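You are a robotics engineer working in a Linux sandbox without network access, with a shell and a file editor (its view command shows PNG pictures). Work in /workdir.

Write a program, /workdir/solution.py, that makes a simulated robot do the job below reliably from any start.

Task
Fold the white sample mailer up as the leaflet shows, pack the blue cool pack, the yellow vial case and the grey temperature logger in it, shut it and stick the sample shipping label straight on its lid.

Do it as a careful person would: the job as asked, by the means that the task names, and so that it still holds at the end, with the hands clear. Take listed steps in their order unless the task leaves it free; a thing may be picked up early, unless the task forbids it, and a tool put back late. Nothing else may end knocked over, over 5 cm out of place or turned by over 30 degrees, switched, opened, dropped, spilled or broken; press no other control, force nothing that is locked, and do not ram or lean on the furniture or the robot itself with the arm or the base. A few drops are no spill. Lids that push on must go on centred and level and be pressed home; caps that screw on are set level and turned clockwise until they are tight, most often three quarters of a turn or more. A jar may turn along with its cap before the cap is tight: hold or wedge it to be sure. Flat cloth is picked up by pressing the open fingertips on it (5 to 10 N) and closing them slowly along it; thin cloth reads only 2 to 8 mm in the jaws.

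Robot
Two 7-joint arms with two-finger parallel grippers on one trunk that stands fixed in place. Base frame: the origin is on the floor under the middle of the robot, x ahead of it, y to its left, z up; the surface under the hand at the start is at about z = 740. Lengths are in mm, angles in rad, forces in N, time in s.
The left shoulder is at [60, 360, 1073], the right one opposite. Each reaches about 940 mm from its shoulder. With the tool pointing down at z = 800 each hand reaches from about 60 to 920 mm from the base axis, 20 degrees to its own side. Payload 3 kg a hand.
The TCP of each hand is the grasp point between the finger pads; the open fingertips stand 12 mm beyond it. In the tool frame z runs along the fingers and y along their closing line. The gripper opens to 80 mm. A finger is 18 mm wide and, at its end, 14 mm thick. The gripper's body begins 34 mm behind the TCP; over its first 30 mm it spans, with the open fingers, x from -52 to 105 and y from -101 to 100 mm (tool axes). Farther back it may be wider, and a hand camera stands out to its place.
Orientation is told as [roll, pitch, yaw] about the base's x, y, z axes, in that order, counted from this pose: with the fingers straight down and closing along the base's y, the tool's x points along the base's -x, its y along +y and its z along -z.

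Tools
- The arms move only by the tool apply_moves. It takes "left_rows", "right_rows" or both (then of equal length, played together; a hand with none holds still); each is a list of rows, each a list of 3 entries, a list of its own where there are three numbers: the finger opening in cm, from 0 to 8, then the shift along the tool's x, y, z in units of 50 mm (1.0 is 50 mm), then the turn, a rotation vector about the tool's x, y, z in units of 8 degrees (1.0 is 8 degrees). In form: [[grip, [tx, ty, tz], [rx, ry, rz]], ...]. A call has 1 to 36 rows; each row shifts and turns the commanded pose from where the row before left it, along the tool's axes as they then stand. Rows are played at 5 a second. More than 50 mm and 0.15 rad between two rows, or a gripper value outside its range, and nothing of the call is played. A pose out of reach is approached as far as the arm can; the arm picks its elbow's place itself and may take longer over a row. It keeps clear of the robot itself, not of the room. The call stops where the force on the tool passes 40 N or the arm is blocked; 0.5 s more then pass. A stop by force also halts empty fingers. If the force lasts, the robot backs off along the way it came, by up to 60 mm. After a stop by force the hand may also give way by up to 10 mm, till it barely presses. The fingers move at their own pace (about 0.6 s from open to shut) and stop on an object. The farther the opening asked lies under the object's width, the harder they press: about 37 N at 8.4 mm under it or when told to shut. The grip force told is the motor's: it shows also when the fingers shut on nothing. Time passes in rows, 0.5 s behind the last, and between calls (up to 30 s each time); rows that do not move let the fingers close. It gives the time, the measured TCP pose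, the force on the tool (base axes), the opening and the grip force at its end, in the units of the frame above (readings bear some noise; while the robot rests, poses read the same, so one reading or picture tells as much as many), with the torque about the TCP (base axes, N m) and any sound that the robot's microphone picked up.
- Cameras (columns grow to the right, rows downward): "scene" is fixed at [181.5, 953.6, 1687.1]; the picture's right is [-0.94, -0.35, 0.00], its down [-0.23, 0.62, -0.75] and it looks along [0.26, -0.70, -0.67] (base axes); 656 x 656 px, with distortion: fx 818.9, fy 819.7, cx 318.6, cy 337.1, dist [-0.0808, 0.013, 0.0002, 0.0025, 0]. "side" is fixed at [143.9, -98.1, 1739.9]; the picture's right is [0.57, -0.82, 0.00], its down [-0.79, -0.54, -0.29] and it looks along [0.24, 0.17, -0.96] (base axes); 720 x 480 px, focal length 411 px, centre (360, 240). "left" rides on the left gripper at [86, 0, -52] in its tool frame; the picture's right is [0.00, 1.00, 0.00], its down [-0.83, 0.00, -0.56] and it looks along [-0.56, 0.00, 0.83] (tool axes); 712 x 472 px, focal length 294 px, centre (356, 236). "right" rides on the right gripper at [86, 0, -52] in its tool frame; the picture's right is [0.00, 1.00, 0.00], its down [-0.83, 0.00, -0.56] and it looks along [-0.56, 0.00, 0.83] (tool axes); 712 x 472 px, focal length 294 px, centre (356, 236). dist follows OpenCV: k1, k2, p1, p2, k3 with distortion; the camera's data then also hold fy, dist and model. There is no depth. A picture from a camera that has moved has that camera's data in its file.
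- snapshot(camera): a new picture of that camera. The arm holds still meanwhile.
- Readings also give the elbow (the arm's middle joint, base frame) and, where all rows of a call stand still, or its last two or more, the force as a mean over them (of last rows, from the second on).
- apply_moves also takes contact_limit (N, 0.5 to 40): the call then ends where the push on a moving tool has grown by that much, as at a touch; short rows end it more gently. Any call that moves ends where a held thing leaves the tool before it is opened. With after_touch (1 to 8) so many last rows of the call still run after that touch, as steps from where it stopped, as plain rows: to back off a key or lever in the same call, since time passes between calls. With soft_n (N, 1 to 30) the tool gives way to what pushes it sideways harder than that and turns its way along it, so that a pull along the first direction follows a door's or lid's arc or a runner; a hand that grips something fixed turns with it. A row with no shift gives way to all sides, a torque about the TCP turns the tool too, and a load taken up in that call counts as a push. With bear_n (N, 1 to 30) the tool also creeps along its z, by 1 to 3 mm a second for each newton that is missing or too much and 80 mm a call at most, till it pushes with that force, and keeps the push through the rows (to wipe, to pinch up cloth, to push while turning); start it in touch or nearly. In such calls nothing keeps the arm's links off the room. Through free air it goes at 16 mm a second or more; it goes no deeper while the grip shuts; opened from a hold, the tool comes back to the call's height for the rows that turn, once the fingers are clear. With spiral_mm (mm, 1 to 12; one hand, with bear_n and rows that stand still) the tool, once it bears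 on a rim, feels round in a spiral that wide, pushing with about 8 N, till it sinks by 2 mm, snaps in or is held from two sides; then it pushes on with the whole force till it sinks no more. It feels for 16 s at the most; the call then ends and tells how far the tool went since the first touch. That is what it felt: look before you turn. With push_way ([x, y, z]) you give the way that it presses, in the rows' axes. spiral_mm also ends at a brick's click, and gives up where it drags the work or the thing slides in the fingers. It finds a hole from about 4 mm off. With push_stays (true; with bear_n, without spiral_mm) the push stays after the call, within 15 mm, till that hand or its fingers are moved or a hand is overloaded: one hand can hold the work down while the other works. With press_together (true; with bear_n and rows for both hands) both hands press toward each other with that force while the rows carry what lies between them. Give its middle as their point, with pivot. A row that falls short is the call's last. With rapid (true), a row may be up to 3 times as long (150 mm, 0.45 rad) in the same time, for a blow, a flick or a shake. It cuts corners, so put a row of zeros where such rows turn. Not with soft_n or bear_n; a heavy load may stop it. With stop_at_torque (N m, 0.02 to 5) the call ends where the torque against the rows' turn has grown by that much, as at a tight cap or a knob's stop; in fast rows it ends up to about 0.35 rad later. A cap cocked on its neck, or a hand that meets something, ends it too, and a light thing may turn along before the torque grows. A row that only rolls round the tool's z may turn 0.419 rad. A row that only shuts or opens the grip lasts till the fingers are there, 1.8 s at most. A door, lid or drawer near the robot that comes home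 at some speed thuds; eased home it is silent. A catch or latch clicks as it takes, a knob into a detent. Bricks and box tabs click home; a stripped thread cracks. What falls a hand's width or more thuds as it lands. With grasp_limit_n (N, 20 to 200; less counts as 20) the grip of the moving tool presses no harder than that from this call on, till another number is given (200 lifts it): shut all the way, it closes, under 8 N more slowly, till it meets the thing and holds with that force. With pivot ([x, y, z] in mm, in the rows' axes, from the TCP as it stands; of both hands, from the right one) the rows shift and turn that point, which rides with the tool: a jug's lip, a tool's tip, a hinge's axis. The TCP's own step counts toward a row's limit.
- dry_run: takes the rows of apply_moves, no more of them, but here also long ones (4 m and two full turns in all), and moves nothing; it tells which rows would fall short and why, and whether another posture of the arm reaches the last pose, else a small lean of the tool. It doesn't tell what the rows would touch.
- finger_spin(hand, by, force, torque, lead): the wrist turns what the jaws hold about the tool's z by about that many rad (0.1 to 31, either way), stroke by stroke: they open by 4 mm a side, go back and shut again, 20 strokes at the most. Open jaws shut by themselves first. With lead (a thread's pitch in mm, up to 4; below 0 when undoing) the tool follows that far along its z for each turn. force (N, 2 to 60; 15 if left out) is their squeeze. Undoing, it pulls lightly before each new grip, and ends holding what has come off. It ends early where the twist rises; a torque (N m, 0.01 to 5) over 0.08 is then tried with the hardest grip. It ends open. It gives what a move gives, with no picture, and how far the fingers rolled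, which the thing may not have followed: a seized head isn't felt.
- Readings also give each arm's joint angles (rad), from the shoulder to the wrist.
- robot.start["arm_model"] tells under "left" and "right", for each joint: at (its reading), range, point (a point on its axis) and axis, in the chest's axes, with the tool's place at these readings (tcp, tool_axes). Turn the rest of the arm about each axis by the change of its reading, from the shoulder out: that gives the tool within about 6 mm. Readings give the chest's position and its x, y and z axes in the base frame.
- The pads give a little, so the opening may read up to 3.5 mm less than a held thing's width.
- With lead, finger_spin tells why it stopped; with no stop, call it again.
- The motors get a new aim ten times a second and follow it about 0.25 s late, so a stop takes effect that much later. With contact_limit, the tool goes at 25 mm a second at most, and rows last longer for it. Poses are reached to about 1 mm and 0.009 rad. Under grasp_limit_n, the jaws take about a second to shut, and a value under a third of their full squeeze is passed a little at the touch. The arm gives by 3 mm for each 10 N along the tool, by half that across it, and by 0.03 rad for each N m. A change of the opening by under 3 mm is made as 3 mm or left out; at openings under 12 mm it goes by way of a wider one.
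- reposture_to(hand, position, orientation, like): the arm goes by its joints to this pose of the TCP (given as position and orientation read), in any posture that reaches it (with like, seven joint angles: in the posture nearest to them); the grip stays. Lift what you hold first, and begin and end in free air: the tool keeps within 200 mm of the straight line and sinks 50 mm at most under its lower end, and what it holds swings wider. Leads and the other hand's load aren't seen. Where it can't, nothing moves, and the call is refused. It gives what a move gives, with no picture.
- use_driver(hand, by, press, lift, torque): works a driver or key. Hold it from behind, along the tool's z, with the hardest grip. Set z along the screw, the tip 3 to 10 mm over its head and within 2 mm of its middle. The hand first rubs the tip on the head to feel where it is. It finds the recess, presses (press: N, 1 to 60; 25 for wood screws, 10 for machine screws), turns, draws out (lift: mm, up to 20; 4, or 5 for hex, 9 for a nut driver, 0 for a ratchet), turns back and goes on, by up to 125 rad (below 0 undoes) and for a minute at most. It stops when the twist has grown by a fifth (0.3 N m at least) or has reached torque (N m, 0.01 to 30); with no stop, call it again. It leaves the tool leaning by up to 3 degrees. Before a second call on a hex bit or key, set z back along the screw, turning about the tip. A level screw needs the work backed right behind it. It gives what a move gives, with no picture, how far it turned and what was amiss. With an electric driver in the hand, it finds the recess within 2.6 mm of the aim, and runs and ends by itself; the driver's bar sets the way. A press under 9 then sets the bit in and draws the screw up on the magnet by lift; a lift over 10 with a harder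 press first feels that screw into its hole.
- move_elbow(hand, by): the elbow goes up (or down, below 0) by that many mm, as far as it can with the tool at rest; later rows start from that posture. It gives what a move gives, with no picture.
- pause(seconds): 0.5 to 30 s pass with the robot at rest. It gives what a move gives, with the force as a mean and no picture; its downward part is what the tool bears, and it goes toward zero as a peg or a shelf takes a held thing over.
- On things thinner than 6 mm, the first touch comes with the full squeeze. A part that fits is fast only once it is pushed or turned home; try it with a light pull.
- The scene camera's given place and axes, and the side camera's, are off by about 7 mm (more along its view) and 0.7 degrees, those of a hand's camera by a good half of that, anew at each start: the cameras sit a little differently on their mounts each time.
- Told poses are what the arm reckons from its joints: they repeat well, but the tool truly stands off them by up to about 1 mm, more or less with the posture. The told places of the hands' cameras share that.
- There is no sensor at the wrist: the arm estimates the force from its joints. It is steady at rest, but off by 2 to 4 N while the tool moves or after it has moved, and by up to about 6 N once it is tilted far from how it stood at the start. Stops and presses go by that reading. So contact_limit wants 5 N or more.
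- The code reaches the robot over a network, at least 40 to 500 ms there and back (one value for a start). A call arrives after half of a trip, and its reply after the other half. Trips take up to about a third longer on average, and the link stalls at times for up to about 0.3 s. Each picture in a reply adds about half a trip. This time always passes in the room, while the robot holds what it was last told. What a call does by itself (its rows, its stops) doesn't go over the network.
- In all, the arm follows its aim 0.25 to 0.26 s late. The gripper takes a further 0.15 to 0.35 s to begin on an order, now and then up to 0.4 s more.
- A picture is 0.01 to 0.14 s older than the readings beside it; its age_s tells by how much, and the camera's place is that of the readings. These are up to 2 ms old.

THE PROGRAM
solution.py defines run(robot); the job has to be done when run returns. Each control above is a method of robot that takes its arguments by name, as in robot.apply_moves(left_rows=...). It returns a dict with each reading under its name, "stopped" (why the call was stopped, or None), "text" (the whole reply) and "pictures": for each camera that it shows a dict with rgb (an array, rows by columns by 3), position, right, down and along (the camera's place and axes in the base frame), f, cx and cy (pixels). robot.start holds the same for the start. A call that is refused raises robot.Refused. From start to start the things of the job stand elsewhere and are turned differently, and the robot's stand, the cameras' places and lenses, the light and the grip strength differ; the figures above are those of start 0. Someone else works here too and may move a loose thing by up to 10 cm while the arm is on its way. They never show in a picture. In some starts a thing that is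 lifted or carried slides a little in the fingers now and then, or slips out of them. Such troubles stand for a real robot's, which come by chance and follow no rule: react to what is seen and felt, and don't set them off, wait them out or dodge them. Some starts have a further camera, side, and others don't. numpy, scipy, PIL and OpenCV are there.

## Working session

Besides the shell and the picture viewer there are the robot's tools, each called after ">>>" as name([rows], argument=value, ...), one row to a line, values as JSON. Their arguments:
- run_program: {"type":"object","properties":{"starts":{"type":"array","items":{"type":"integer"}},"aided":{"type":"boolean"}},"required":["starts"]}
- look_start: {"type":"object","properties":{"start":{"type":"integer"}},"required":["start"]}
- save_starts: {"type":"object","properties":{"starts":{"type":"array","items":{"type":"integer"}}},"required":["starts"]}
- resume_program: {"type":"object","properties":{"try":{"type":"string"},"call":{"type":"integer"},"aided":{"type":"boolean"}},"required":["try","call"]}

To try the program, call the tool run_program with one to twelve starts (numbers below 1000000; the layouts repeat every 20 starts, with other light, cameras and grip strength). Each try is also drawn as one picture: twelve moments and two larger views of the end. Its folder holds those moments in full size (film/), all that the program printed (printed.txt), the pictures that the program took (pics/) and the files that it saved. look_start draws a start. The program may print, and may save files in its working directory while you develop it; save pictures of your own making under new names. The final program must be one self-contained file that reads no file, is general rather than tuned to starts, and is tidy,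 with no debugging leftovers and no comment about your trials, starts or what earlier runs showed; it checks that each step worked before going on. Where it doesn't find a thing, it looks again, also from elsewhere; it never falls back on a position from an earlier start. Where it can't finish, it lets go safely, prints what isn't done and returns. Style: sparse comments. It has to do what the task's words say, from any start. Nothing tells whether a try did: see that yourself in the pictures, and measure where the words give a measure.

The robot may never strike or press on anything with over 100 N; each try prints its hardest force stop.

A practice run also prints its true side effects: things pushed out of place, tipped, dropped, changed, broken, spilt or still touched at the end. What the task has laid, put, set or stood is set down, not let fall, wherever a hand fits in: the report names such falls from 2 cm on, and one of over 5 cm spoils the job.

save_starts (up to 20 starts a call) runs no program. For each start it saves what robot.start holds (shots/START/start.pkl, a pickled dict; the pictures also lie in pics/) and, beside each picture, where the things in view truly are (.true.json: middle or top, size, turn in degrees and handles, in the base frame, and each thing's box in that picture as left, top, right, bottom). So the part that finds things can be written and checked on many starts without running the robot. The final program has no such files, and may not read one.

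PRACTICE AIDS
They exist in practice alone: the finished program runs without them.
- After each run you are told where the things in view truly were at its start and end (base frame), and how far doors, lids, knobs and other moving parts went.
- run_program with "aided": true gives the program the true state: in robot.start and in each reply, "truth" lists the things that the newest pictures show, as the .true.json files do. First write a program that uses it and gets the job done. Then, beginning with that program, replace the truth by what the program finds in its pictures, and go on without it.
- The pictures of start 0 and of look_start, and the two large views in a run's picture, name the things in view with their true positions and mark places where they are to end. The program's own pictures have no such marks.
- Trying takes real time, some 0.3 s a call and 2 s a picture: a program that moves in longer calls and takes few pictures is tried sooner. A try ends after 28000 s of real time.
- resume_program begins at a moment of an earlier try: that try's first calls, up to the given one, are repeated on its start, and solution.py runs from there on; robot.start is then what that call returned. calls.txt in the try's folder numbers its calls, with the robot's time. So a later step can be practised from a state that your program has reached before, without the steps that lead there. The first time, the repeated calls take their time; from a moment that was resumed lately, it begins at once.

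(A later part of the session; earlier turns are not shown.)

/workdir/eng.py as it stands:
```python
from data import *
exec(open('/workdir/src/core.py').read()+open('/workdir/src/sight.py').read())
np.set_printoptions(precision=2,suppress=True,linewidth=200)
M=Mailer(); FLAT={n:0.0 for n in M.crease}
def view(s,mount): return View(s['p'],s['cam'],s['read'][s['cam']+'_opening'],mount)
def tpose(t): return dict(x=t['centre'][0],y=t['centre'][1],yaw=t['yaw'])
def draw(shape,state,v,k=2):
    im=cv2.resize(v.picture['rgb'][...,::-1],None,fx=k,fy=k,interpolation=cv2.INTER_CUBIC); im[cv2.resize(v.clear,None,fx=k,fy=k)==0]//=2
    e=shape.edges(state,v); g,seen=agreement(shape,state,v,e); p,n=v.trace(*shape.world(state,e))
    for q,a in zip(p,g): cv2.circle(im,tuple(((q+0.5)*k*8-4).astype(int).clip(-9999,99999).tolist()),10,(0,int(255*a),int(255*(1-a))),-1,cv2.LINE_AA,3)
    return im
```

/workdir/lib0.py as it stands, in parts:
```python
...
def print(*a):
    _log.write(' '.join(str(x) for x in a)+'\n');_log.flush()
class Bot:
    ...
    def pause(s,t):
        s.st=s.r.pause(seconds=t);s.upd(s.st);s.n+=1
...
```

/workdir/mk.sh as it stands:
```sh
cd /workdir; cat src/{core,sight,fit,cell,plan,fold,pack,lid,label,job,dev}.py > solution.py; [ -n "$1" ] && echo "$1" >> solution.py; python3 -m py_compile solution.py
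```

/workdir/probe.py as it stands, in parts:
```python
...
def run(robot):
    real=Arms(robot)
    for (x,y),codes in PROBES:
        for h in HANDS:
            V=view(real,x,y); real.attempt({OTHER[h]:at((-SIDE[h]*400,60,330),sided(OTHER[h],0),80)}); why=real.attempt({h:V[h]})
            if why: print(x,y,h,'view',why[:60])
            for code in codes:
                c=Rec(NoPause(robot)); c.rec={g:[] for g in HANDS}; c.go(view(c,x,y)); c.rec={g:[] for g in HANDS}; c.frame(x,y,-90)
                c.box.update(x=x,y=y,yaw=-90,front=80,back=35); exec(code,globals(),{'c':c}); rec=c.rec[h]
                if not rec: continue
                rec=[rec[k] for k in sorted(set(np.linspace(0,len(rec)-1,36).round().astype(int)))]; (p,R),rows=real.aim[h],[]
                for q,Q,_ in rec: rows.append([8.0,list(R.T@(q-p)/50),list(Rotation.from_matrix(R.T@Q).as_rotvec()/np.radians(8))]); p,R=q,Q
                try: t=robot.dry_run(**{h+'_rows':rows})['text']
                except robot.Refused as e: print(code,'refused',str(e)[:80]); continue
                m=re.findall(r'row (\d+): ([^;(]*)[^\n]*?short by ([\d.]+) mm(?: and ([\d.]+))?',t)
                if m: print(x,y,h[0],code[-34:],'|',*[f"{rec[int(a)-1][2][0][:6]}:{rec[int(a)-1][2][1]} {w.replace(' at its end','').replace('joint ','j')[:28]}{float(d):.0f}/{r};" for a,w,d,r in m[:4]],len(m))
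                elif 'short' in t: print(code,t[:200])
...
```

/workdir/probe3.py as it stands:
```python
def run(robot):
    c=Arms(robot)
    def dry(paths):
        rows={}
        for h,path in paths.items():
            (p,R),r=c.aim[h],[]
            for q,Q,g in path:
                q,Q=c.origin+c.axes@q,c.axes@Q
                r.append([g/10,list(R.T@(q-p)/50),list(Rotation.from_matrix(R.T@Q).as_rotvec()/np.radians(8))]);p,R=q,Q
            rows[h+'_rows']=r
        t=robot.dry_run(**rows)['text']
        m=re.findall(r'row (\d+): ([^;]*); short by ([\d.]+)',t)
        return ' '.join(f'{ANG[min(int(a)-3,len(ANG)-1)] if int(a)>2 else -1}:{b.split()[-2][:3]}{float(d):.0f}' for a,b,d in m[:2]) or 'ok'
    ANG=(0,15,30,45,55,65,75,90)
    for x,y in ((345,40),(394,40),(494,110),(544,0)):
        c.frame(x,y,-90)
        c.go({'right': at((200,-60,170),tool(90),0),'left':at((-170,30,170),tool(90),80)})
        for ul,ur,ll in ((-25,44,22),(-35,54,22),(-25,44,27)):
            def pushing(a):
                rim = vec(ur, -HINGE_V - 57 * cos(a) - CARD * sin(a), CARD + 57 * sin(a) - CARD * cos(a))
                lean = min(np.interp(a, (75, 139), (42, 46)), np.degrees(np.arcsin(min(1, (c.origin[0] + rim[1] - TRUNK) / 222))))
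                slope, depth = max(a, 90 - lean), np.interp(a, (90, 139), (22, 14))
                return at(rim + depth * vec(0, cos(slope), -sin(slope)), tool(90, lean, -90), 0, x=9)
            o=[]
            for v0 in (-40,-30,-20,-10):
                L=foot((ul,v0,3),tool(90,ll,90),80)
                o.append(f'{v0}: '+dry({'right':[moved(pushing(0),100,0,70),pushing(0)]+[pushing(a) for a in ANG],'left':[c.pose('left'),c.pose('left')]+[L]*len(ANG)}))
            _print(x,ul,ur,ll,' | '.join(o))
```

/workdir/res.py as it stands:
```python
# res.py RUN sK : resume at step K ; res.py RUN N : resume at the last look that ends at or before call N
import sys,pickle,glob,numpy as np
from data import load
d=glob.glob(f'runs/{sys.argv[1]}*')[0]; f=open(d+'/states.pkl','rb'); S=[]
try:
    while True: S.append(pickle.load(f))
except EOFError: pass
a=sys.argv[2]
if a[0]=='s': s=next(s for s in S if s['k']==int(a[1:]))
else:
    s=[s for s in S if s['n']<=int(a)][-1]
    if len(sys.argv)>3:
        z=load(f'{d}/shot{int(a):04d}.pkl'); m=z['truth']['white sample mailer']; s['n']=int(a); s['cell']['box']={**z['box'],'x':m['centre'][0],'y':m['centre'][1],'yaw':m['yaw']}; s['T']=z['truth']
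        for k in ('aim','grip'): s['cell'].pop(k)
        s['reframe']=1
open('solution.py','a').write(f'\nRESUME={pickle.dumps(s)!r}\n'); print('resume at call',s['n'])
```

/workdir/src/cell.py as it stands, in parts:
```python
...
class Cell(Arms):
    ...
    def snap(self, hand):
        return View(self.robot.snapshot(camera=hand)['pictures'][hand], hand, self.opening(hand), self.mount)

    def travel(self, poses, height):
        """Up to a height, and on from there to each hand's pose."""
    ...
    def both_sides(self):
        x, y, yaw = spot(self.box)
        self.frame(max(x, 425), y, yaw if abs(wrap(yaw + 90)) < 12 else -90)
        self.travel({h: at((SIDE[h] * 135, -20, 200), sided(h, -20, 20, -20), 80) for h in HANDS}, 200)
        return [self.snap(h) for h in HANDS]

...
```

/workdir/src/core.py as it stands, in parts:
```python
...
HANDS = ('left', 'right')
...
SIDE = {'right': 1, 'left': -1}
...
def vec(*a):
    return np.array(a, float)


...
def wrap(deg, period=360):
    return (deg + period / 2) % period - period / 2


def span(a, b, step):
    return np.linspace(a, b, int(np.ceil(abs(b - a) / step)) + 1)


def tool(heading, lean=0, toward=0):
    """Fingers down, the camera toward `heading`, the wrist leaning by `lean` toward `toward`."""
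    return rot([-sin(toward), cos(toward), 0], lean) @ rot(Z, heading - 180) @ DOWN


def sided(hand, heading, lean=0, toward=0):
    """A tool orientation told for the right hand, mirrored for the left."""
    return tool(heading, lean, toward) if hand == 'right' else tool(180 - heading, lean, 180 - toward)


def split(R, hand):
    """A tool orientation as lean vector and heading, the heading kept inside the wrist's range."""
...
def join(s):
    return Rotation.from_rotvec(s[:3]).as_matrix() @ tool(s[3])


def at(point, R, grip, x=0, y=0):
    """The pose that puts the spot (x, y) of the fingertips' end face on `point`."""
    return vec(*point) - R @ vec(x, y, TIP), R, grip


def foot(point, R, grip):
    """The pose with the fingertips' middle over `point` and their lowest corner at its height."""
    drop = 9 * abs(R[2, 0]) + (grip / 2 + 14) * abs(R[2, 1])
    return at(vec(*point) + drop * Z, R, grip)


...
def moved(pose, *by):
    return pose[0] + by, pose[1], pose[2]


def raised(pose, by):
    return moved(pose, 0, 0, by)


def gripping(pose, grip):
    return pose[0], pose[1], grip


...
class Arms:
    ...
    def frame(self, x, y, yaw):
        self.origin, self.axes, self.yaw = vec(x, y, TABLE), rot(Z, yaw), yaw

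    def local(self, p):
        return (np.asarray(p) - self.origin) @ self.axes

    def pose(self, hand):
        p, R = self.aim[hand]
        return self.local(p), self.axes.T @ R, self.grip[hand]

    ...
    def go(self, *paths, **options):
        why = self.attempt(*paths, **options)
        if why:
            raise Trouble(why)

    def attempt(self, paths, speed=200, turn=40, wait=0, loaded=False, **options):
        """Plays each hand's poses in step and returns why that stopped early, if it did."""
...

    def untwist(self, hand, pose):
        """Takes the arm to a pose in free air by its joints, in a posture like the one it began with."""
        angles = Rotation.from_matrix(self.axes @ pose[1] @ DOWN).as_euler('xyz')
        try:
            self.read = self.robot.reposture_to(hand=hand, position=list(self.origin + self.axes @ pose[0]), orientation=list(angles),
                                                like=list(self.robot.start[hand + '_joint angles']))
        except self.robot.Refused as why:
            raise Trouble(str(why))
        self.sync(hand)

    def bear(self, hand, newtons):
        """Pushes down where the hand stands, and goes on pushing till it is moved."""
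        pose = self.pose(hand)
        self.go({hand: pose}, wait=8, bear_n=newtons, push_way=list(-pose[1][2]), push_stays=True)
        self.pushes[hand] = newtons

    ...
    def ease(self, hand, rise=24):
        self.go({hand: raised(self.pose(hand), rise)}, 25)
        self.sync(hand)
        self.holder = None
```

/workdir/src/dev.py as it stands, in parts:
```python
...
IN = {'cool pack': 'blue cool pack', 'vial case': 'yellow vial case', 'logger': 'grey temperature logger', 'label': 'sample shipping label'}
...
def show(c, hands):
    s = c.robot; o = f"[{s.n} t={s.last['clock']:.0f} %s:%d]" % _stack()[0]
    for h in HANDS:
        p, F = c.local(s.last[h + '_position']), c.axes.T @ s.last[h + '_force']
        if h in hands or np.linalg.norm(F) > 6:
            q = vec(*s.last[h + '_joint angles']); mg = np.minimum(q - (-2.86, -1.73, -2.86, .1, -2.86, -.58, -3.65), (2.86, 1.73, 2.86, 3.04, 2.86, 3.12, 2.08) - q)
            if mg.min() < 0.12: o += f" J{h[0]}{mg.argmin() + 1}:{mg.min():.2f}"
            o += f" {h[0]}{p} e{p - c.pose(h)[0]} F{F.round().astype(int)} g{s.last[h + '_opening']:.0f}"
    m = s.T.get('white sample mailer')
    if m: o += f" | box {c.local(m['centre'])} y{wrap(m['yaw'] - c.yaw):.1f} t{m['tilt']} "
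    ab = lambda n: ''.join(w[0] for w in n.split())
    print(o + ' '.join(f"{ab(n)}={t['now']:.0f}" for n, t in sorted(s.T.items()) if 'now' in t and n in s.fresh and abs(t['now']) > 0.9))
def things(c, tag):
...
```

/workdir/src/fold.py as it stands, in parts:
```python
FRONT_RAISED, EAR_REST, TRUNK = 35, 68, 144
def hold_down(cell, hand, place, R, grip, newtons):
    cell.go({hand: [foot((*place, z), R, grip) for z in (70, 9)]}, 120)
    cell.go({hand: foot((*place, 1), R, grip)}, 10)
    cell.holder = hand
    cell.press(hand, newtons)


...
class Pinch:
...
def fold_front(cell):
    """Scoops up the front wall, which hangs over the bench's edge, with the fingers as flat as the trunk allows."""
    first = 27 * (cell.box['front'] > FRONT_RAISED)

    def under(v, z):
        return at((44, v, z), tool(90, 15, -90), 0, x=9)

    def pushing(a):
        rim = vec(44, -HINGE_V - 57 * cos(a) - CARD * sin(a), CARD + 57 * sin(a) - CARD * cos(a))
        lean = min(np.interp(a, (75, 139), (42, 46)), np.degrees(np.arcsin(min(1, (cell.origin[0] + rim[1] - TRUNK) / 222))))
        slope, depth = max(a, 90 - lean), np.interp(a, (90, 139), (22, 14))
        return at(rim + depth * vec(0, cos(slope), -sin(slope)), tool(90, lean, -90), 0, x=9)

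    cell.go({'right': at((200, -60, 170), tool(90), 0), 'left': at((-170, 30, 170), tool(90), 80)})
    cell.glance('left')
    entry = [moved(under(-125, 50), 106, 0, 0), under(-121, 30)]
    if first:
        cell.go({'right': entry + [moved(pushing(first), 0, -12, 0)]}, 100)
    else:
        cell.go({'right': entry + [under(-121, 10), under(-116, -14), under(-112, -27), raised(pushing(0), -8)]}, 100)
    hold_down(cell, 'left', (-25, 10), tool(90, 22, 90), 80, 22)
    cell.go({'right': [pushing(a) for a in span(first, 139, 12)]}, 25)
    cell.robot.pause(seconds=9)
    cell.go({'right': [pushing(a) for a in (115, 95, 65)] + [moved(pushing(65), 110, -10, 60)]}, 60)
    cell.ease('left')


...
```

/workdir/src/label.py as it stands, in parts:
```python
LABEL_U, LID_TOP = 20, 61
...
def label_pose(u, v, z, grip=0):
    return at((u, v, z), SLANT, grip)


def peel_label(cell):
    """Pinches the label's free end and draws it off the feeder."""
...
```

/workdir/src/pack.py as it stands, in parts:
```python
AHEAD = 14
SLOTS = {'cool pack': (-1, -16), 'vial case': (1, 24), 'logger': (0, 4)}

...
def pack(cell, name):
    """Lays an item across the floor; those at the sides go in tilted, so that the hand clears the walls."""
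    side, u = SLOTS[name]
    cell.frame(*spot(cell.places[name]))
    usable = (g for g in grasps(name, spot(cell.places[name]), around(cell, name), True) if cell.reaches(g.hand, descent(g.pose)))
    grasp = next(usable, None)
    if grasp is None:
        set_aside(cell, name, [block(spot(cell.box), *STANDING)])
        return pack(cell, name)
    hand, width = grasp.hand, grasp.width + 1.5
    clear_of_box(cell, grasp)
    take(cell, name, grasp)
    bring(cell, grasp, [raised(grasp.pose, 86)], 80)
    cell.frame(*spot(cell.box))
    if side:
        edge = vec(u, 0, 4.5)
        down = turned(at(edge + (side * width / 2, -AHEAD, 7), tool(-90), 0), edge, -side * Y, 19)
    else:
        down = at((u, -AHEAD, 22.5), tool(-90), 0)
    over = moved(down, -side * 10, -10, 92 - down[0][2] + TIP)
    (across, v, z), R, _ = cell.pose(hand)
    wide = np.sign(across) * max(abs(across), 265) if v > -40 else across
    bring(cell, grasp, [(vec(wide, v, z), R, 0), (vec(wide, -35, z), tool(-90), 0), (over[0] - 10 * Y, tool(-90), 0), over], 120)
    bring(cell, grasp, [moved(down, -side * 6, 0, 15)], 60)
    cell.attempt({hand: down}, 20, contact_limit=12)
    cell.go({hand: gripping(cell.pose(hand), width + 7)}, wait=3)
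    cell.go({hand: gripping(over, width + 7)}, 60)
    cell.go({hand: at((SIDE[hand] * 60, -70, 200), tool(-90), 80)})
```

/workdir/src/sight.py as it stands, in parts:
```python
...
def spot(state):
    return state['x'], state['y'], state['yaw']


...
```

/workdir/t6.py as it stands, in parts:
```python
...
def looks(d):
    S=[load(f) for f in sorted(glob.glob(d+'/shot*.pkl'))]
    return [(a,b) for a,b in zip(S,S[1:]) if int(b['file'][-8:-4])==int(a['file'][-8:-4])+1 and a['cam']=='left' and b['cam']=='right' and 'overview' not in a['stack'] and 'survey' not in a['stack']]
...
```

```bash
cd /workdir; python3 - <<'E'
s=open('probe3.py').read()
s=s.replace(r"""r'row (\d+): ([^;]*); short by ([\d.]+)'""",r"""r'row (\d+): ([^;(]*)[^\n]*?short by ([\d.]+)'""")
s=s.replace("c.frame(x,y,-90)","c.frame(x,y,-90); c.origin[2]+=60").replace("((345,40),(394,40),(494,110),(544,0))","((345,40),(494,110),(544,0))")
s=s.replace("o.append(f'{v0}: '+dry({'right':[moved(pushing(0),100,0,70),pushing(0)]+[pushing(a) for a in ANG],'left':[c.pose('left'),c.pose('left')]+[L]*len(ANG)}))","c.attempt({'left':L}); o.append(f'{v0}: '+dry({'right':[moved(pushing(0),160,0,70),moved(pushing(0),60,0,0)]+[pushing(a) for a in ANG]}))")
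s=s.replace("at((200,-60,170),tool(90),0)","at((260,-60,170),tool(90),0)")
s=s.replace("        m=re.findall","        if 'short' in t and not hasattr(dry,'t'): dry.t=1; _print(t[:200])\n        m=re.findall")
open('probe3.py','w').write(s)
E
bash mk.sh "$(cat probe3.py)"
```

```text
(no output)
```

>>> run_program(starts=[4], aided=true)

```text
start 4: the program ran to its end; ended at 55 s after 75 calls; force stops 0; side effects: none; picture: runs/063_start4/film.png
truly, at the start (base frame, mm): white sample mailer middle [574.0, 122.0, 741.0], turned -81.0 degrees; blue cool pack middle [521.0, 375.0, 748.0], turned -79.0 degrees; white sample mailer inside top [578.0, 123.0, 743.0], turned -81.0 degrees; yellow vial case middle [676.0, 420.0, 749.0], turned -104.0 degrees; grey temperature logger middle [626.0, -238.0, 748.0], turned 97.0 degrees; sample shipping label middle [699.0, -197.0, 815.0], turned -102.0 degrees; white sample mailer left front ear middle [472.0, 222.0, 741.0], turned to -0.0 degrees (shut 90.0, open 0.0); white sample mailer left inner wall middle [544.0, 307.0, 741.0], turned to -0.0 degrees (shut 90.0, open 0.0); white sample mailer left wall top middle [549.0, 275.0, 741.0], turned to -0.0 degrees (shut 90.0, open 0.0); white sample mailer left outer wall middle [554.0, 243.0, 741.0], turned to -0.0 degrees (shut 90.0, open 0.0); label feeder middle [741.0, -206.0, 777.0], turned -102.0 degrees; white sample mailer left back ear middle [639.0, 249.0, 741.0], turned to 0.0 degrees (shut 90.0, open 0.0); white sample mailer right inner wall middle [603.0, -62.0, 741.0], turned to 0.0 degrees (shut 90.0, open 0.0); white sample mailer front wall middle [490.0, 109.0, 741.0], turned to 0.0 degrees (shut 90.0, open 0.0);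 white sample mailer right wall top middle [598.0, -30.0, 741.0], turned to 0.0 degrees (shut 90.0, open 0.0); white sample mailer right outer wall middle [593.0, 2.0, 741.0], turned to -0.0 degrees (shut 90.0, open 0.0)
truly, at the end (base frame, mm): white sample mailer middle [574.0, 122.0, 741.0], turned -81.0 degrees; blue cool pack middle [521.0, 375.0, 748.0], turned -79.0 degrees; white sample mailer inside top [578.0, 123.0, 743.0], turned -81.0 degrees; yellow vial case middle [676.0, 420.0, 749.0], turned -104.0 degrees; grey temperature logger middle [626.0, -238.0, 748.0], turned 97.0 degrees; sample shipping label middle [699.0, -197.0, 815.0], turned -102.0 degrees; white sample mailer right front ear middle [509.0, -4.0, 741.0], turned to -0.0 degrees (shut 90.0, open 0.0); white sample mailer right outer wall middle [593.0, 2.0, 741.0], turned to -0.0 degrees (shut 90.0, open 0.0); white sample mailer right wall top middle [598.0, -30.0, 741.0], turned to 0.0 degrees (shut 90.0, open 0.0); white sample mailer front wall middle [490.0, 109.0, 741.0], turned to 0.0 degrees (shut 90.0, open 0.0); white sample mailer right inner wall middle [603.0, -62.0, 741.0], turned to 0.0 degrees (shut 90.0, open 0.0); white sample mailer right back ear middle [675.0, 23.0, 741.0], turned to 0.0 degrees (shut 90.0, open 0.0); white sample mailer back wall middle [658.0, 136.0, 741.0], turned to -0.0 degrees (shut 90.0, open 0.0); white sample mailer left front ear middle [472.0, 222.0, 741.0], turned to -0.0 degrees (shut 90.0, open 0.0); white sample mailer left outer wall middle [554.0, 243.0, 741.0], turned to -0.0 degrees (shut 90.0, open 0.0); white sample mailer right lid wing middle [758.0, 48.0, 741.0], turned to 0.0 degrees (shut 90.0, open 0.0)
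truly, parts that move: white sample mailer left front ear turns from 90 (shut) to 0 (open) degrees: -0 at the start, -0 to -0 on the way, -0 at the end; white sample mailer left inner wall turns from 90 (shut) to 0 (open) degrees: -0 at the start, -0 to -0 on the way, -0 at the end; white sample mailer left wall top turns from 90 (shut) to 0 (open) degrees: -0 at the start, -0 to -0 on the way, -0 at the end; white sample mailer left outer wall turns from 90 (shut) to 0 (open) degrees: -0 at the start, -0 to -0 on the way, -0 at the end; white sample mailer left back ear turns from 90 (shut) to 0 (open) degrees: 0 at the start, 0 to 0 on the way, 0 at the end; white sample mailer right inner wall turns from 90 (shut) to 0 (open) degrees: 0 at the start, 0 to 0 on the way, 0 at the end; white sample mailer front wall turns from 90 (shut) to 0 (open) degrees: 0 at the start, 0 to 0 on the way, 0 at the end; white sample mailer right wall top turns from 90 (shut) to 0 (open) degrees: 0 at the start, 0 to 0 on the way, 0 at the end
right hand would fall short: row 1, 2, 3, 4, 5, 6, 7, 8, 9, 10 (row 1: the arm would meet the robot's body; short by 121.0 mm and 0.314 rad; another posture of the arm reaches the last pose)
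345 -25 44 22 -40: -1:rob121 | -30: -1:rob121 | -20: -1:rob121 | -10: -1:rob121
345 -35 54 22 -40: -1:rob118 | -30: -1:rob118 | -20: -1:rob118 | -10: -1:rob118
345 -25 44 27 -40: -1:rob121 | -30: -1:rob121 | -20: -1:rob121 | -10: -1:rob121
494 -25 44 22 -40: ok | -30: ok | -20: ok | -10: ok
494 -35 54 22 -40: ok | -30: ok | -20: ok | -10: ok
494 -25 44 27 -40: ok | -30: ok | -20: ok | -10: ok
544 -25 44 22 -40: ok | -30: ok | -20: ok | -10: ok
544 -35 54 22 -40: ok | -30: ok | -20: ok | -10: ok
544 -25 44 27 -40: ok | -30: ok | -20: ok | -10: ok
```

```bash
cd /workdir; python3 - <<'E'
from t6 import *
for run in ('061_start1','061_start11','061_start7','061_start4','058_start0'):
    for h in HANDS:
        print(run,h[0],' '.join('%.1f,%.1f,%.1f'%tuple(np.array(b['read'][h+'_joint angles'])[[0,2,4]]) for a,b in looks('runs/'+run)[::2] if 'glance' not in a['stack']))
E
```

```text
061_start1 l 0.4,0.1,0.5 0.4,0.0,0.6 0.4,0.1,0.5 0.8,-0.3,0.5 0.6,-0.1,0.5 0.5,-0.1,0.5 0.7,-0.2,0.5 1.6,-1.2,0.6 1.3,-0.9,0.6 1.2,-0.7,0.6 0.9,-0.4,0.6 0.8,-0.2,0.5
061_start1 r 0.5,-0.2,0.6 0.8,-0.4,0.6 2.0,-1.6,-1.1 2.0,-1.6,-1.0 2.0,-1.6,-0.9 2.0,-1.5,-1.4 2.0,-1.5,-1.3 2.0,-1.5,-1.3 1.9,-1.6,-1.0 1.9,-1.6,-0.9 1.9,-1.6,-1.1 1.9,-1.5,-1.3
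061_start11 l 0.4,0.1,0.6 0.5,0.0,0.6 0.5,0.0,0.6 0.4,0.0,0.6 0.1,0.3,0.6 -0.2,0.7,0.7 0.2,0.3,0.6 0.1,0.3,0.6 0.1,0.3,0.6 0.0,0.4,0.7 -0.1,0.6,0.7
061_start11 r 0.8,-0.4,0.3 0.8,-0.3,0.4 1.0,-0.5,0.3 1.6,-1.1,0.4 0.6,-0.1,0.6 0.9,-0.4,0.5 0.8,-0.3,0.5 0.7,-0.2,0.5 0.9,-0.4,0.5 0.5,-0.0,0.6 0.3,0.2,0.6
061_start7 l 1.0,-0.3,0.4 1.0,-0.6,0.1 1.1,-0.7,-0.1 1.0,-0.7,-0.1 1.0,-0.7,-0.1
061_start7 r 0.8,-0.5,0.2 1.0,-0.3,0.4 -0.8,1.3,1.5 -0.7,1.3,1.5 -0.8,1.3,1.5
061_start4 l 0.5,-0.3,0.5 1.0,-0.8,0.2 1.0,-0.8,0.1 1.0,-1.0,0.4 -0.6,0.6,0.6 -0.8,0.9,0.7 -0.8,0.9,0.7 0.0,0.0,0.6 0.4,-0.3,0.5 0.2,-0.1,0.6 0.3,-0.2,0.5
061_start4 r -0.3,0.9,-0.1 -0.1,0.7,0.4 0.4,0.2,0.5 1.0,-0.3,0.5 1.1,-0.4,0.6 1.3,-0.6,0.7 1.2,-0.5,0.6 1.2,-0.5,0.6 1.3,-0.7,0.7 1.4,-0.7,0.8 1.8,-1.2,1.1
058_start0 l 0.7,-0.5,0.3 0.6,-0.2,0.5 1.3,-1.0,-0.5 1.1,-0.8,-0.2 1.0,-0.7,-0.1 -2.0,2.0,-0.4 -1.9,1.9,-0.4 -1.9,1.9,-0.4 -1.9,1.9,-0.4
058_start0 r 1.0,-0.3,0.5 0.8,-0.2,0.5 0.6,0.1,0.6 0.8,-0.2,0.5 1.0,-0.4,0.4 1.1,-0.4,0.5 1.4,-0.7,0.6 1.4,-0.6,0.6 1.2,-0.4,0.5
```

```bash
cd /workdir; python3 - <<'E'
def sub(f,a,b):
    s=open('src/'+f).read(); assert s.count(a)==1,(f,a,s.count(a)); open('src/'+f,'w').write(s.replace(a,b))
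s=open('src/fold.py').read()
a,b=s.index("    entry = [moved(under"),s.index("    cell.robot.pause(seconds=9)\n    cell.go({'right': [pushing(a) for a in (115")
s=s[:a]+'''    cell.go({'right': [moved(under(-125, 50), 106, 0, 0), under(-121, 30)]}, 100)
    if cell.box['front'] < FRONT_RAISED:
        cell.go({'right': [under(-121, 10), under(-116, -14), under(-112, -27), raised(pushing(0), -8)]}, 100)
        hold_down(cell, 'left', (-25, -24), tool(90, 24, 90), 80, 19)
        cell.go({'right': [pushing(a) for a in (*span(0, 66, 11), 45, 25)]}, 25)
        cell.ease('left')
    else:
        cell.go({'right': moved(pushing(25), 0, -12, 0)}, 100)
    hold_down(cell, 'left', (-25, 10), tool(90, 22, 90), 80, 20)
    cell.go({'right': [pushing(a) for a in span(25, 139, 12)]}, 25)
'''+s[b:]
s=s.replace("""    first = 27 * (cell.box['front'] > FRONT_RAISED)

""","")
open('src/fold.py','w').write(s)
sub('cell.py',"""        self.travel({h: at((SIDE[h] * 135, -20, 200), sided(h, -20, 20, -20), 80) for h in HANDS}, 200)
        return""","""        poses = {h: at((SIDE[h] * 135, -20, 200), sided(h, -20, 20, -20), 80) for h in HANDS}
        self.travel(poses, 200)
        for hand in filter(self.twisted, HANDS):
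            free = at((SIDE[hand] * 330, -30, 320), sided(hand, -20), 80)
            self.travel({hand: free}, 200)
            self.untwist(hand, free)
            self.travel({hand: poses[hand]}, 200)
        return""")
sub('core.py',"""    def untwist(self, hand, pose):""","""    def twisted(self, hand):
        return np.abs(vec(*self.read[hand + '_joint angles'])[0:5:2] - (0.2, 0, 0.4)).max() > 1.15

    def untwist(self, hand, pose):""")
sub('pack.py',"SLOTS = {'cool pack': (-1, -16), 'vial case': (1, 24), 'logger': (0, 4)}","SLOTS = {'cool pack': (-1, -16, 6), 'vial case': (1, 24, 2), 'logger': (0, 2, 0)}")
sub('pack.py',"side, u = SLOTS[name]","side, u, nudge = SLOTS[name]")
sub('pack.py',"""    cell.go({hand: gripping(over, width + 7)}, 60)
""","""    if nudge:
        cell.go({hand: [gripping(cell.pose(hand), gap) for gap in span(width + 4, width - 2 * nudge, 3)]}, wait=2)
        cell.go({hand: gripping(cell.pose(hand), width + 7)}, wait=3)
    cell.go({hand: gripping(over, width + 7)}, 60)
""")
sub('dev.py',"""    ab = lambda n: ''.join(w[0] for w in n.split())
    print(o + ' '.join""","""    ab = lambda n: ''.join(w[0] for w in n.split()); t = s.T.get(IN['label'])
    if t and 'label' in s.step: o += f"LAB{c.local(t['centre'])} y{wrap(t['yaw'] - c.yaw):.0f} t{t['tilt']} z{vec(*t.get('foot_top_z', (0, 0))) - 740} "
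    print(o + ' '.join""")
E
cat > x1.py <<'E'
def shot(cell,cams=('left',)):
    for c in cams: cell.robot.snapshot(camera=c)
def stick_label(cell):
    def laying(v, z, grip=0):
        return label_pose(LABEL_U, v, LID_TOP + z, grip)
    def pinning(u, z):
        return foot((u, 26, z), tool(-30, 55, 150), 0)
    peel_label(cell)
    cell.frame(*spot(cell.box))
    cell.go({'right': label_pose(160, -22, 135), 'left': at((60, 10, 235), tool(180), 80)}, 100, loaded=True)
    cell.snap('left')
    cell.go({'left': [at((-120, 10, 235), tool(180), 0), pinning(-150, 150)], 'right': [cell.pose('right'), laying(-22, 80)]}, 120, loaded=True)
    for p in ((-19, 45), (-20, 38), (-23, 28), (-25, 20), (-26, 15)): cell.go({'right': laying(*p)}, 30, loaded=True)
    cell.go({'left': [pinning(-30, 90), pinning(LABEL_U, 72)]}, 100); shot(cell)
    cell.go({'left': pinning(LABEL_U, LID_TOP + 1)}, 12)
    cell.bear('left', 9); shot(cell,('left','right'))
    cell.go({'right': laying(-26, 18, 12)}, wait=3)
    for v,z in ((-29,19),(-32, 19),(-36,19), (-42, 19), (-50,20),(-60, 22)):
        cell.attempt({'right': laying(v, z, 12)}, 20)
        if v in (-32,-42,-60): shot(cell)
    raise SystemExit
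E
bash mk.sh "$(cat x1.py)"; python3 res.py 061_start1 s16
```

```text
resume at call 394
```

```bash
cd /workdir; ls; cat x1.py; cat src/label.py; cat mk.sh; cat res.py
```

```text
__pycache__
arm.npy
arm.py
c1.py
data.py
dry.json
e1.py
e2.py
e3.py
e4.py
eng.py
env.py
exp.py
f1.py
f2.py
f3.py
fake.py
fitarm.py
g1.py
g2.py
geo.py
ik.py
last.sh
lay.py
leaf.py
lg.sh
lib0.py
lid.sh
mk.sh
mont.py
old
pics
probe.py
probe2.py
probe3.py
r.py
r_full.py
r_lid.py
r_shut.py
rect.py
res.py
runs
shots
solution.py
src
start0
sum.sh
summ.py
t1.py
t2.py
t3.py
t4.py
t5.py
t6.py
t7.py
t8.py
t9.py
top.py
v
x1.py
def shot(cell,cams=('left',)):
    for c in cams: cell.robot.snapshot(camera=c)
def stick_label(cell):
    def laying(v, z, grip=0):
        return label_pose(LABEL_U, v, LID_TOP + z, grip)
    def pinning(u, z):
        return foot((u, 26, z), tool(-30, 55, 150), 0)
    peel_label(cell)
    cell.frame(*spot(cell.box))
    cell.go({'right': label_pose(160, -22, 135), 'left': at((60, 10, 235), tool(180), 80)}, 100, loaded=True)
    cell.snap('left')
    cell.go({'left': [at((-120, 10, 235), tool(180), 0), pinning(-150, 150)], 'right': [cell.pose('right'), laying(-22, 80)]}, 120, loaded=True)
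    for p in ((-19, 45), (-20, 38), (-23, 28), (-25, 20), (-26, 15)): cell.go({'right': laying(*p)}, 30, loaded=True)
    cell.go({'left': [pinning(-30, 90), pinning(LABEL_U, 72)]}, 100); shot(cell)
    cell.go({'left': pinning(LABEL_U, LID_TOP + 1)}, 12)
    cell.bear('left', 9); shot(cell,('left','right'))
    cell.go({'right': laying(-26, 18, 12)}, wait=3)
    for v,z in ((-29,19),(-32, 19),(-36,19), (-42, 19), (-50,20),(-60, 22)):
        cell.attempt({'right': laying(v, z, 12)}, 20)
        if v in (-32,-42,-60): shot(cell)
    raise SystemExit


LABEL_U, LID_TOP = 20, 61
SLANT = tool(0, 58, -90)


def label_pose(u, v, z, grip=0):
    return at((u, v, z), SLANT, grip)


def peel_label(cell):
    """Pinches the label's free end and draws it off the feeder."""
    cell.frame(*spot(cell.box))
    cell.travel({'left': aside('left', -90)}, 200)
    cell.frame(*spot(cell.feeder))
    cell.travel({'right': at((0, -20, 190), tool(-90), 80)}, 200)
    cell.sync('right')
    worth, cell.feeder = locate(FEEDER, cell.feeder, [cell.snap('right')], (105, 105), range(-30, 31, 6))
    if worth < 0.55:
        raise GiveUp('the label is no longer on its feeder')
    cell.frame(*spot(cell.feeder))
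    cell.go({'right': [at((0, -70, 210), tool(0), 30), label_pose(0, -70, 130, 30), label_pose(0, -55, 95, 30)]})
    cell.sync('right')
    cell.go({'right': label_pose(0, -27, 79, 30)}, 40)
    cell.go({'right': label_pose(0, -27, 83)}, wait=4, grasp_limit_n=25)
    cell.go({'right': [label_pose(0, -40, 90), label_pose(0, -86, 125), label_pose(0, -95, 150)]}, 40, loaded=True)


def stick_label(cell):
    def laying(v, z, grip=0):
        return label_pose(LABEL_U, v, LID_TOP + z, grip)

    def pinning(u, z):
        return foot((u, 26, z), tool(-30, 55, 150), 0)

    peel_label(cell)
    cell.frame(*spot(cell.box))
    cell.go({'right': label_pose(160, -22, 135), 'left': at((60, 10, 235), tool(180), 80)}, 100, loaded=True)
    cell.snap('left')
    cell.go({'left': [at((-120, 10, 235), tool(180), 0), pinning(-150, 150)], 'right': [cell.pose('right'), laying(-22, 80)]}, 120, loaded=True)
    cell.go({'right': [laying(*p) for p in ((-19, 45), (-20, 38), (-23, 28), (-25, 20), (-26, 15))]}, 30, loaded=True)
    cell.go({'left': [pinning(-30, 90), pinning(LABEL_U, 72)]}, 100)
    cell.go({'left': pinning(LABEL_U, LID_TOP + 1)}, 12)
    cell.bear('left', 9)
    cell.go({'right': laying(-26, 18, 12)}, wait=3)
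    cell.attempt({'right': [laying(v, z, 12) for v, z in ((-32, 19), (-42, 19), (-60, 22))]}, 20)
    cell.go({'right': [laying(-80, 60, 12), at((200, -40, 200), tool(0), 0)]}, 100)
    cell.ease('left')
    cell.go({'left': [pinning(-100, 150), aside('left', -90)]})
    cell.labelled = True
    for v in (12, -8, -28, 30):
        for grip in (0, 36):
            cell.go({'right': at((LABEL_U, v, LID_TOP + 8), tool(-90), grip)}, 120, wait=2)
            cell.go({'right': at((LABEL_U, v, LID_TOP - 4), tool(-90), grip)}, 15, wait=2)
            cell.go({'right': at((LABEL_U, v, LID_TOP + 8), tool(-90), grip)}, 40)
cd /workdir; cat src/{core,sight,fit,cell,plan,fold,pack,lid,label,job,dev}.py > solution.py; [ -n "$1" ] && echo "$1" >> solution.py; python3 -m py_compile solution.py
# res.py RUN sK : resume at step K ; res.py RUN N : resume at the last look that ends at or before call N
import sys,pickle,glob,numpy as np
from data import load
d=glob.glob(f'runs/{sys.argv[1]}*')[0]; f=open(d+'/states.pkl','rb'); S=[]
try:
    while True: S.append(pickle.load(f))
except EOFError: pass
a=sys.argv[2]
if a[0]=='s': s=next(s for s in S if s['k']==int(a[1:]))
else:
    s=[s for s in S if s['n']<=int(a)][-1]
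    if len(sys.argv)>3:
        z=load(f'{d}/shot{int(a):04d}.pkl'); m=z['truth']['white sample mailer']; s['n']=int(a); s['cell']['box']={**z['box'],'x':m['centre'][0],'y':m['centre'][1],'yaw':m['yaw']}; s['T']=z['truth']
        for k in ('aim','grip'): s['cell'].pop(k)
        s['reframe']=1
open('solution.py','a').write(f'\nRESUME={pickle.dumps(s)!r}\n'); print('resume at call',s['n'])
```

>>> resume_program(try="061_start1", call=394, aided=true)

```text
start 1: the program ran to its end; ended at 1134 s after 31 calls; force stops 0; side effects: wm box lid is still touched; picture: runs/064_start1/film.png
truly, at the start (base frame, mm): white sample mailer middle [587.0, -76.0, 741.0], turned -67.0 degrees; blue cool pack middle [766.0, 316.0, 748.0], turned -46.0 degrees; white sample mailer inside top [591.0, -74.0, 743.0], turned -67.0 degrees; yellow vial case middle [710.0, 187.0, 749.0], turned -67.0 degrees; grey temperature logger middle [625.0, -384.0, 748.0], turned 77.0 degrees; sample shipping label middle [793.0, -368.0, 815.0], turned -89.0 degrees; white sample mailer right front ear middle [554.0, -214.0, 741.0], turned to -0.0 degrees (shut 90.0, open 0.0); white sample mailer front wall middle [508.0, -109.0, 741.0], turned to 0.0 degrees (shut 90.0, open 0.0); white sample mailer right outer wall middle [634.0, -189.0, 741.0], turned to -0.0 degrees (shut 90.0, open 0.0); white sample mailer right wall top middle [647.0, -219.0, 741.0], turned to 0.0 degrees (shut 90.0, open 0.0); white sample mailer right inner wall middle [659.0, -248.0, 741.0], turned to 0.0 degrees (shut 90.0, open 0.0); white sample mailer left lid wing middle [705.0, 85.0, 741.0], turned to 0.0 degrees (shut 90.0, open 0.0); white sample mailer left back ear middle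 [621.0, 63.0, 741.0], turned to 0.0 degrees (shut 90.0, open 0.0); white sample mailer left inner wall middle [515.0, 96.0, 741.0], turned to 0.0 degrees (shut 90.0, open 0.0); white sample mailer left wall top middle [527.0, 67.0, 741.0], turned to 0.0 degrees (shut 90.0, open 0.0); white sample mailer left outer wall middle [540.0, 37.0, 741.0], turned to -0.0 degrees (shut 90.0, open 0.0)
truly, at the end (base frame, mm): white sample mailer middle [546.0, -10.0, 741.0], turned -89.0 degrees; blue cool pack middle [548.0, 28.0, 751.0], turned 1.0 degrees; white sample mailer inside top [550.0, -10.0, 743.0], turned -89.0 degrees; yellow vial case middle [543.0, -61.0, 752.0], turned 1.0 degrees; grey temperature logger middle [544.0, -18.0, 751.0], turned 1.0 degrees; sample shipping label middle [546.0, -33.0, 799.0], turned -89.0 degrees; white sample mailer lid middle [547.0, -10.0, 798.0], turned to 91.1 degrees (shut 90.0, open 0.0); white sample mailer back wall middle [602.0, -9.0, 771.0], turned to 91.0 degrees (shut 90.0, open 0.0); white sample mailer front wall middle [490.0, -11.0, 770.0], turned to 89.3 degrees (shut 90.0, open 0.0); white sample mailer tuck flap middle [493.0, -11.0, 770.0], turned to 88.4 degrees (shut 90.0, open 0.0); white sample mailer right lid wing middle [548.0, -91.0, 776.0], turned to 94.8 degrees (shut 90.0, open 0.0); white sample mailer right wall top middle [548.0, -101.0, 800.0], turned to 90.0 degrees (shut 90.0, open 0.0); white sample mailer right back ear middle [579.0, -100.0, 769.0], turned to 89.5 degrees (shut 90.0, open 0.0); white sample mailer right inner wall middle [548.0, -97.0, 771.0], turned to 89.3 degrees (shut 90.0, open 0.0); white sample mailer right outer wall middle [548.0, -104.0, 771.0], turned to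 89.5 degrees (shut 90.0, open 0.0); white sample mailer right front ear middle [516.0, -101.0, 769.0], turned to 89.5 degrees (shut 90.0, open 0.0)
truly, parts that move: white sample mailer right front ear turns from 90 (shut) to 0 (open) degrees: -0 at the start, -0 to 146.4 on the way, 89.5 at the end; white sample mailer front wall turns from 90 (shut) to 0 (open) degrees: 0 at the start, 0 to 121.7 on the way, 89.3 at the end; white sample mailer right outer wall turns from 90 (shut) to 0 (open) degrees: -0 at the start, -0 to 90 on the way, 89.5 at the end; white sample mailer right wall top turns from 90 (shut) to 0 (open) degrees: 0 at the start, -0.2 to 98.7 on the way, 90 at the end; white sample mailer right inner wall turns from 90 (shut) to 0 (open) degrees: 0 at the start, 0 to 104.5 on the way, 89.3 at the end; white sample mailer left lid wing turns from 90 (shut) to 0 (open) degrees: 0 at the start, 0 to 172 on the way, 101.1 at the end; white sample mailer left back ear turns from 90 (shut) to 0 (open) degrees: 0 at the start, -1.4 to 145.8 on the way, 89.5 at the end; white sample mailer left inner wall turns from 90 (shut) to 0 (open) degrees: 0 at the start, 0 to 109.3 on the way, 85.3 at the end
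```

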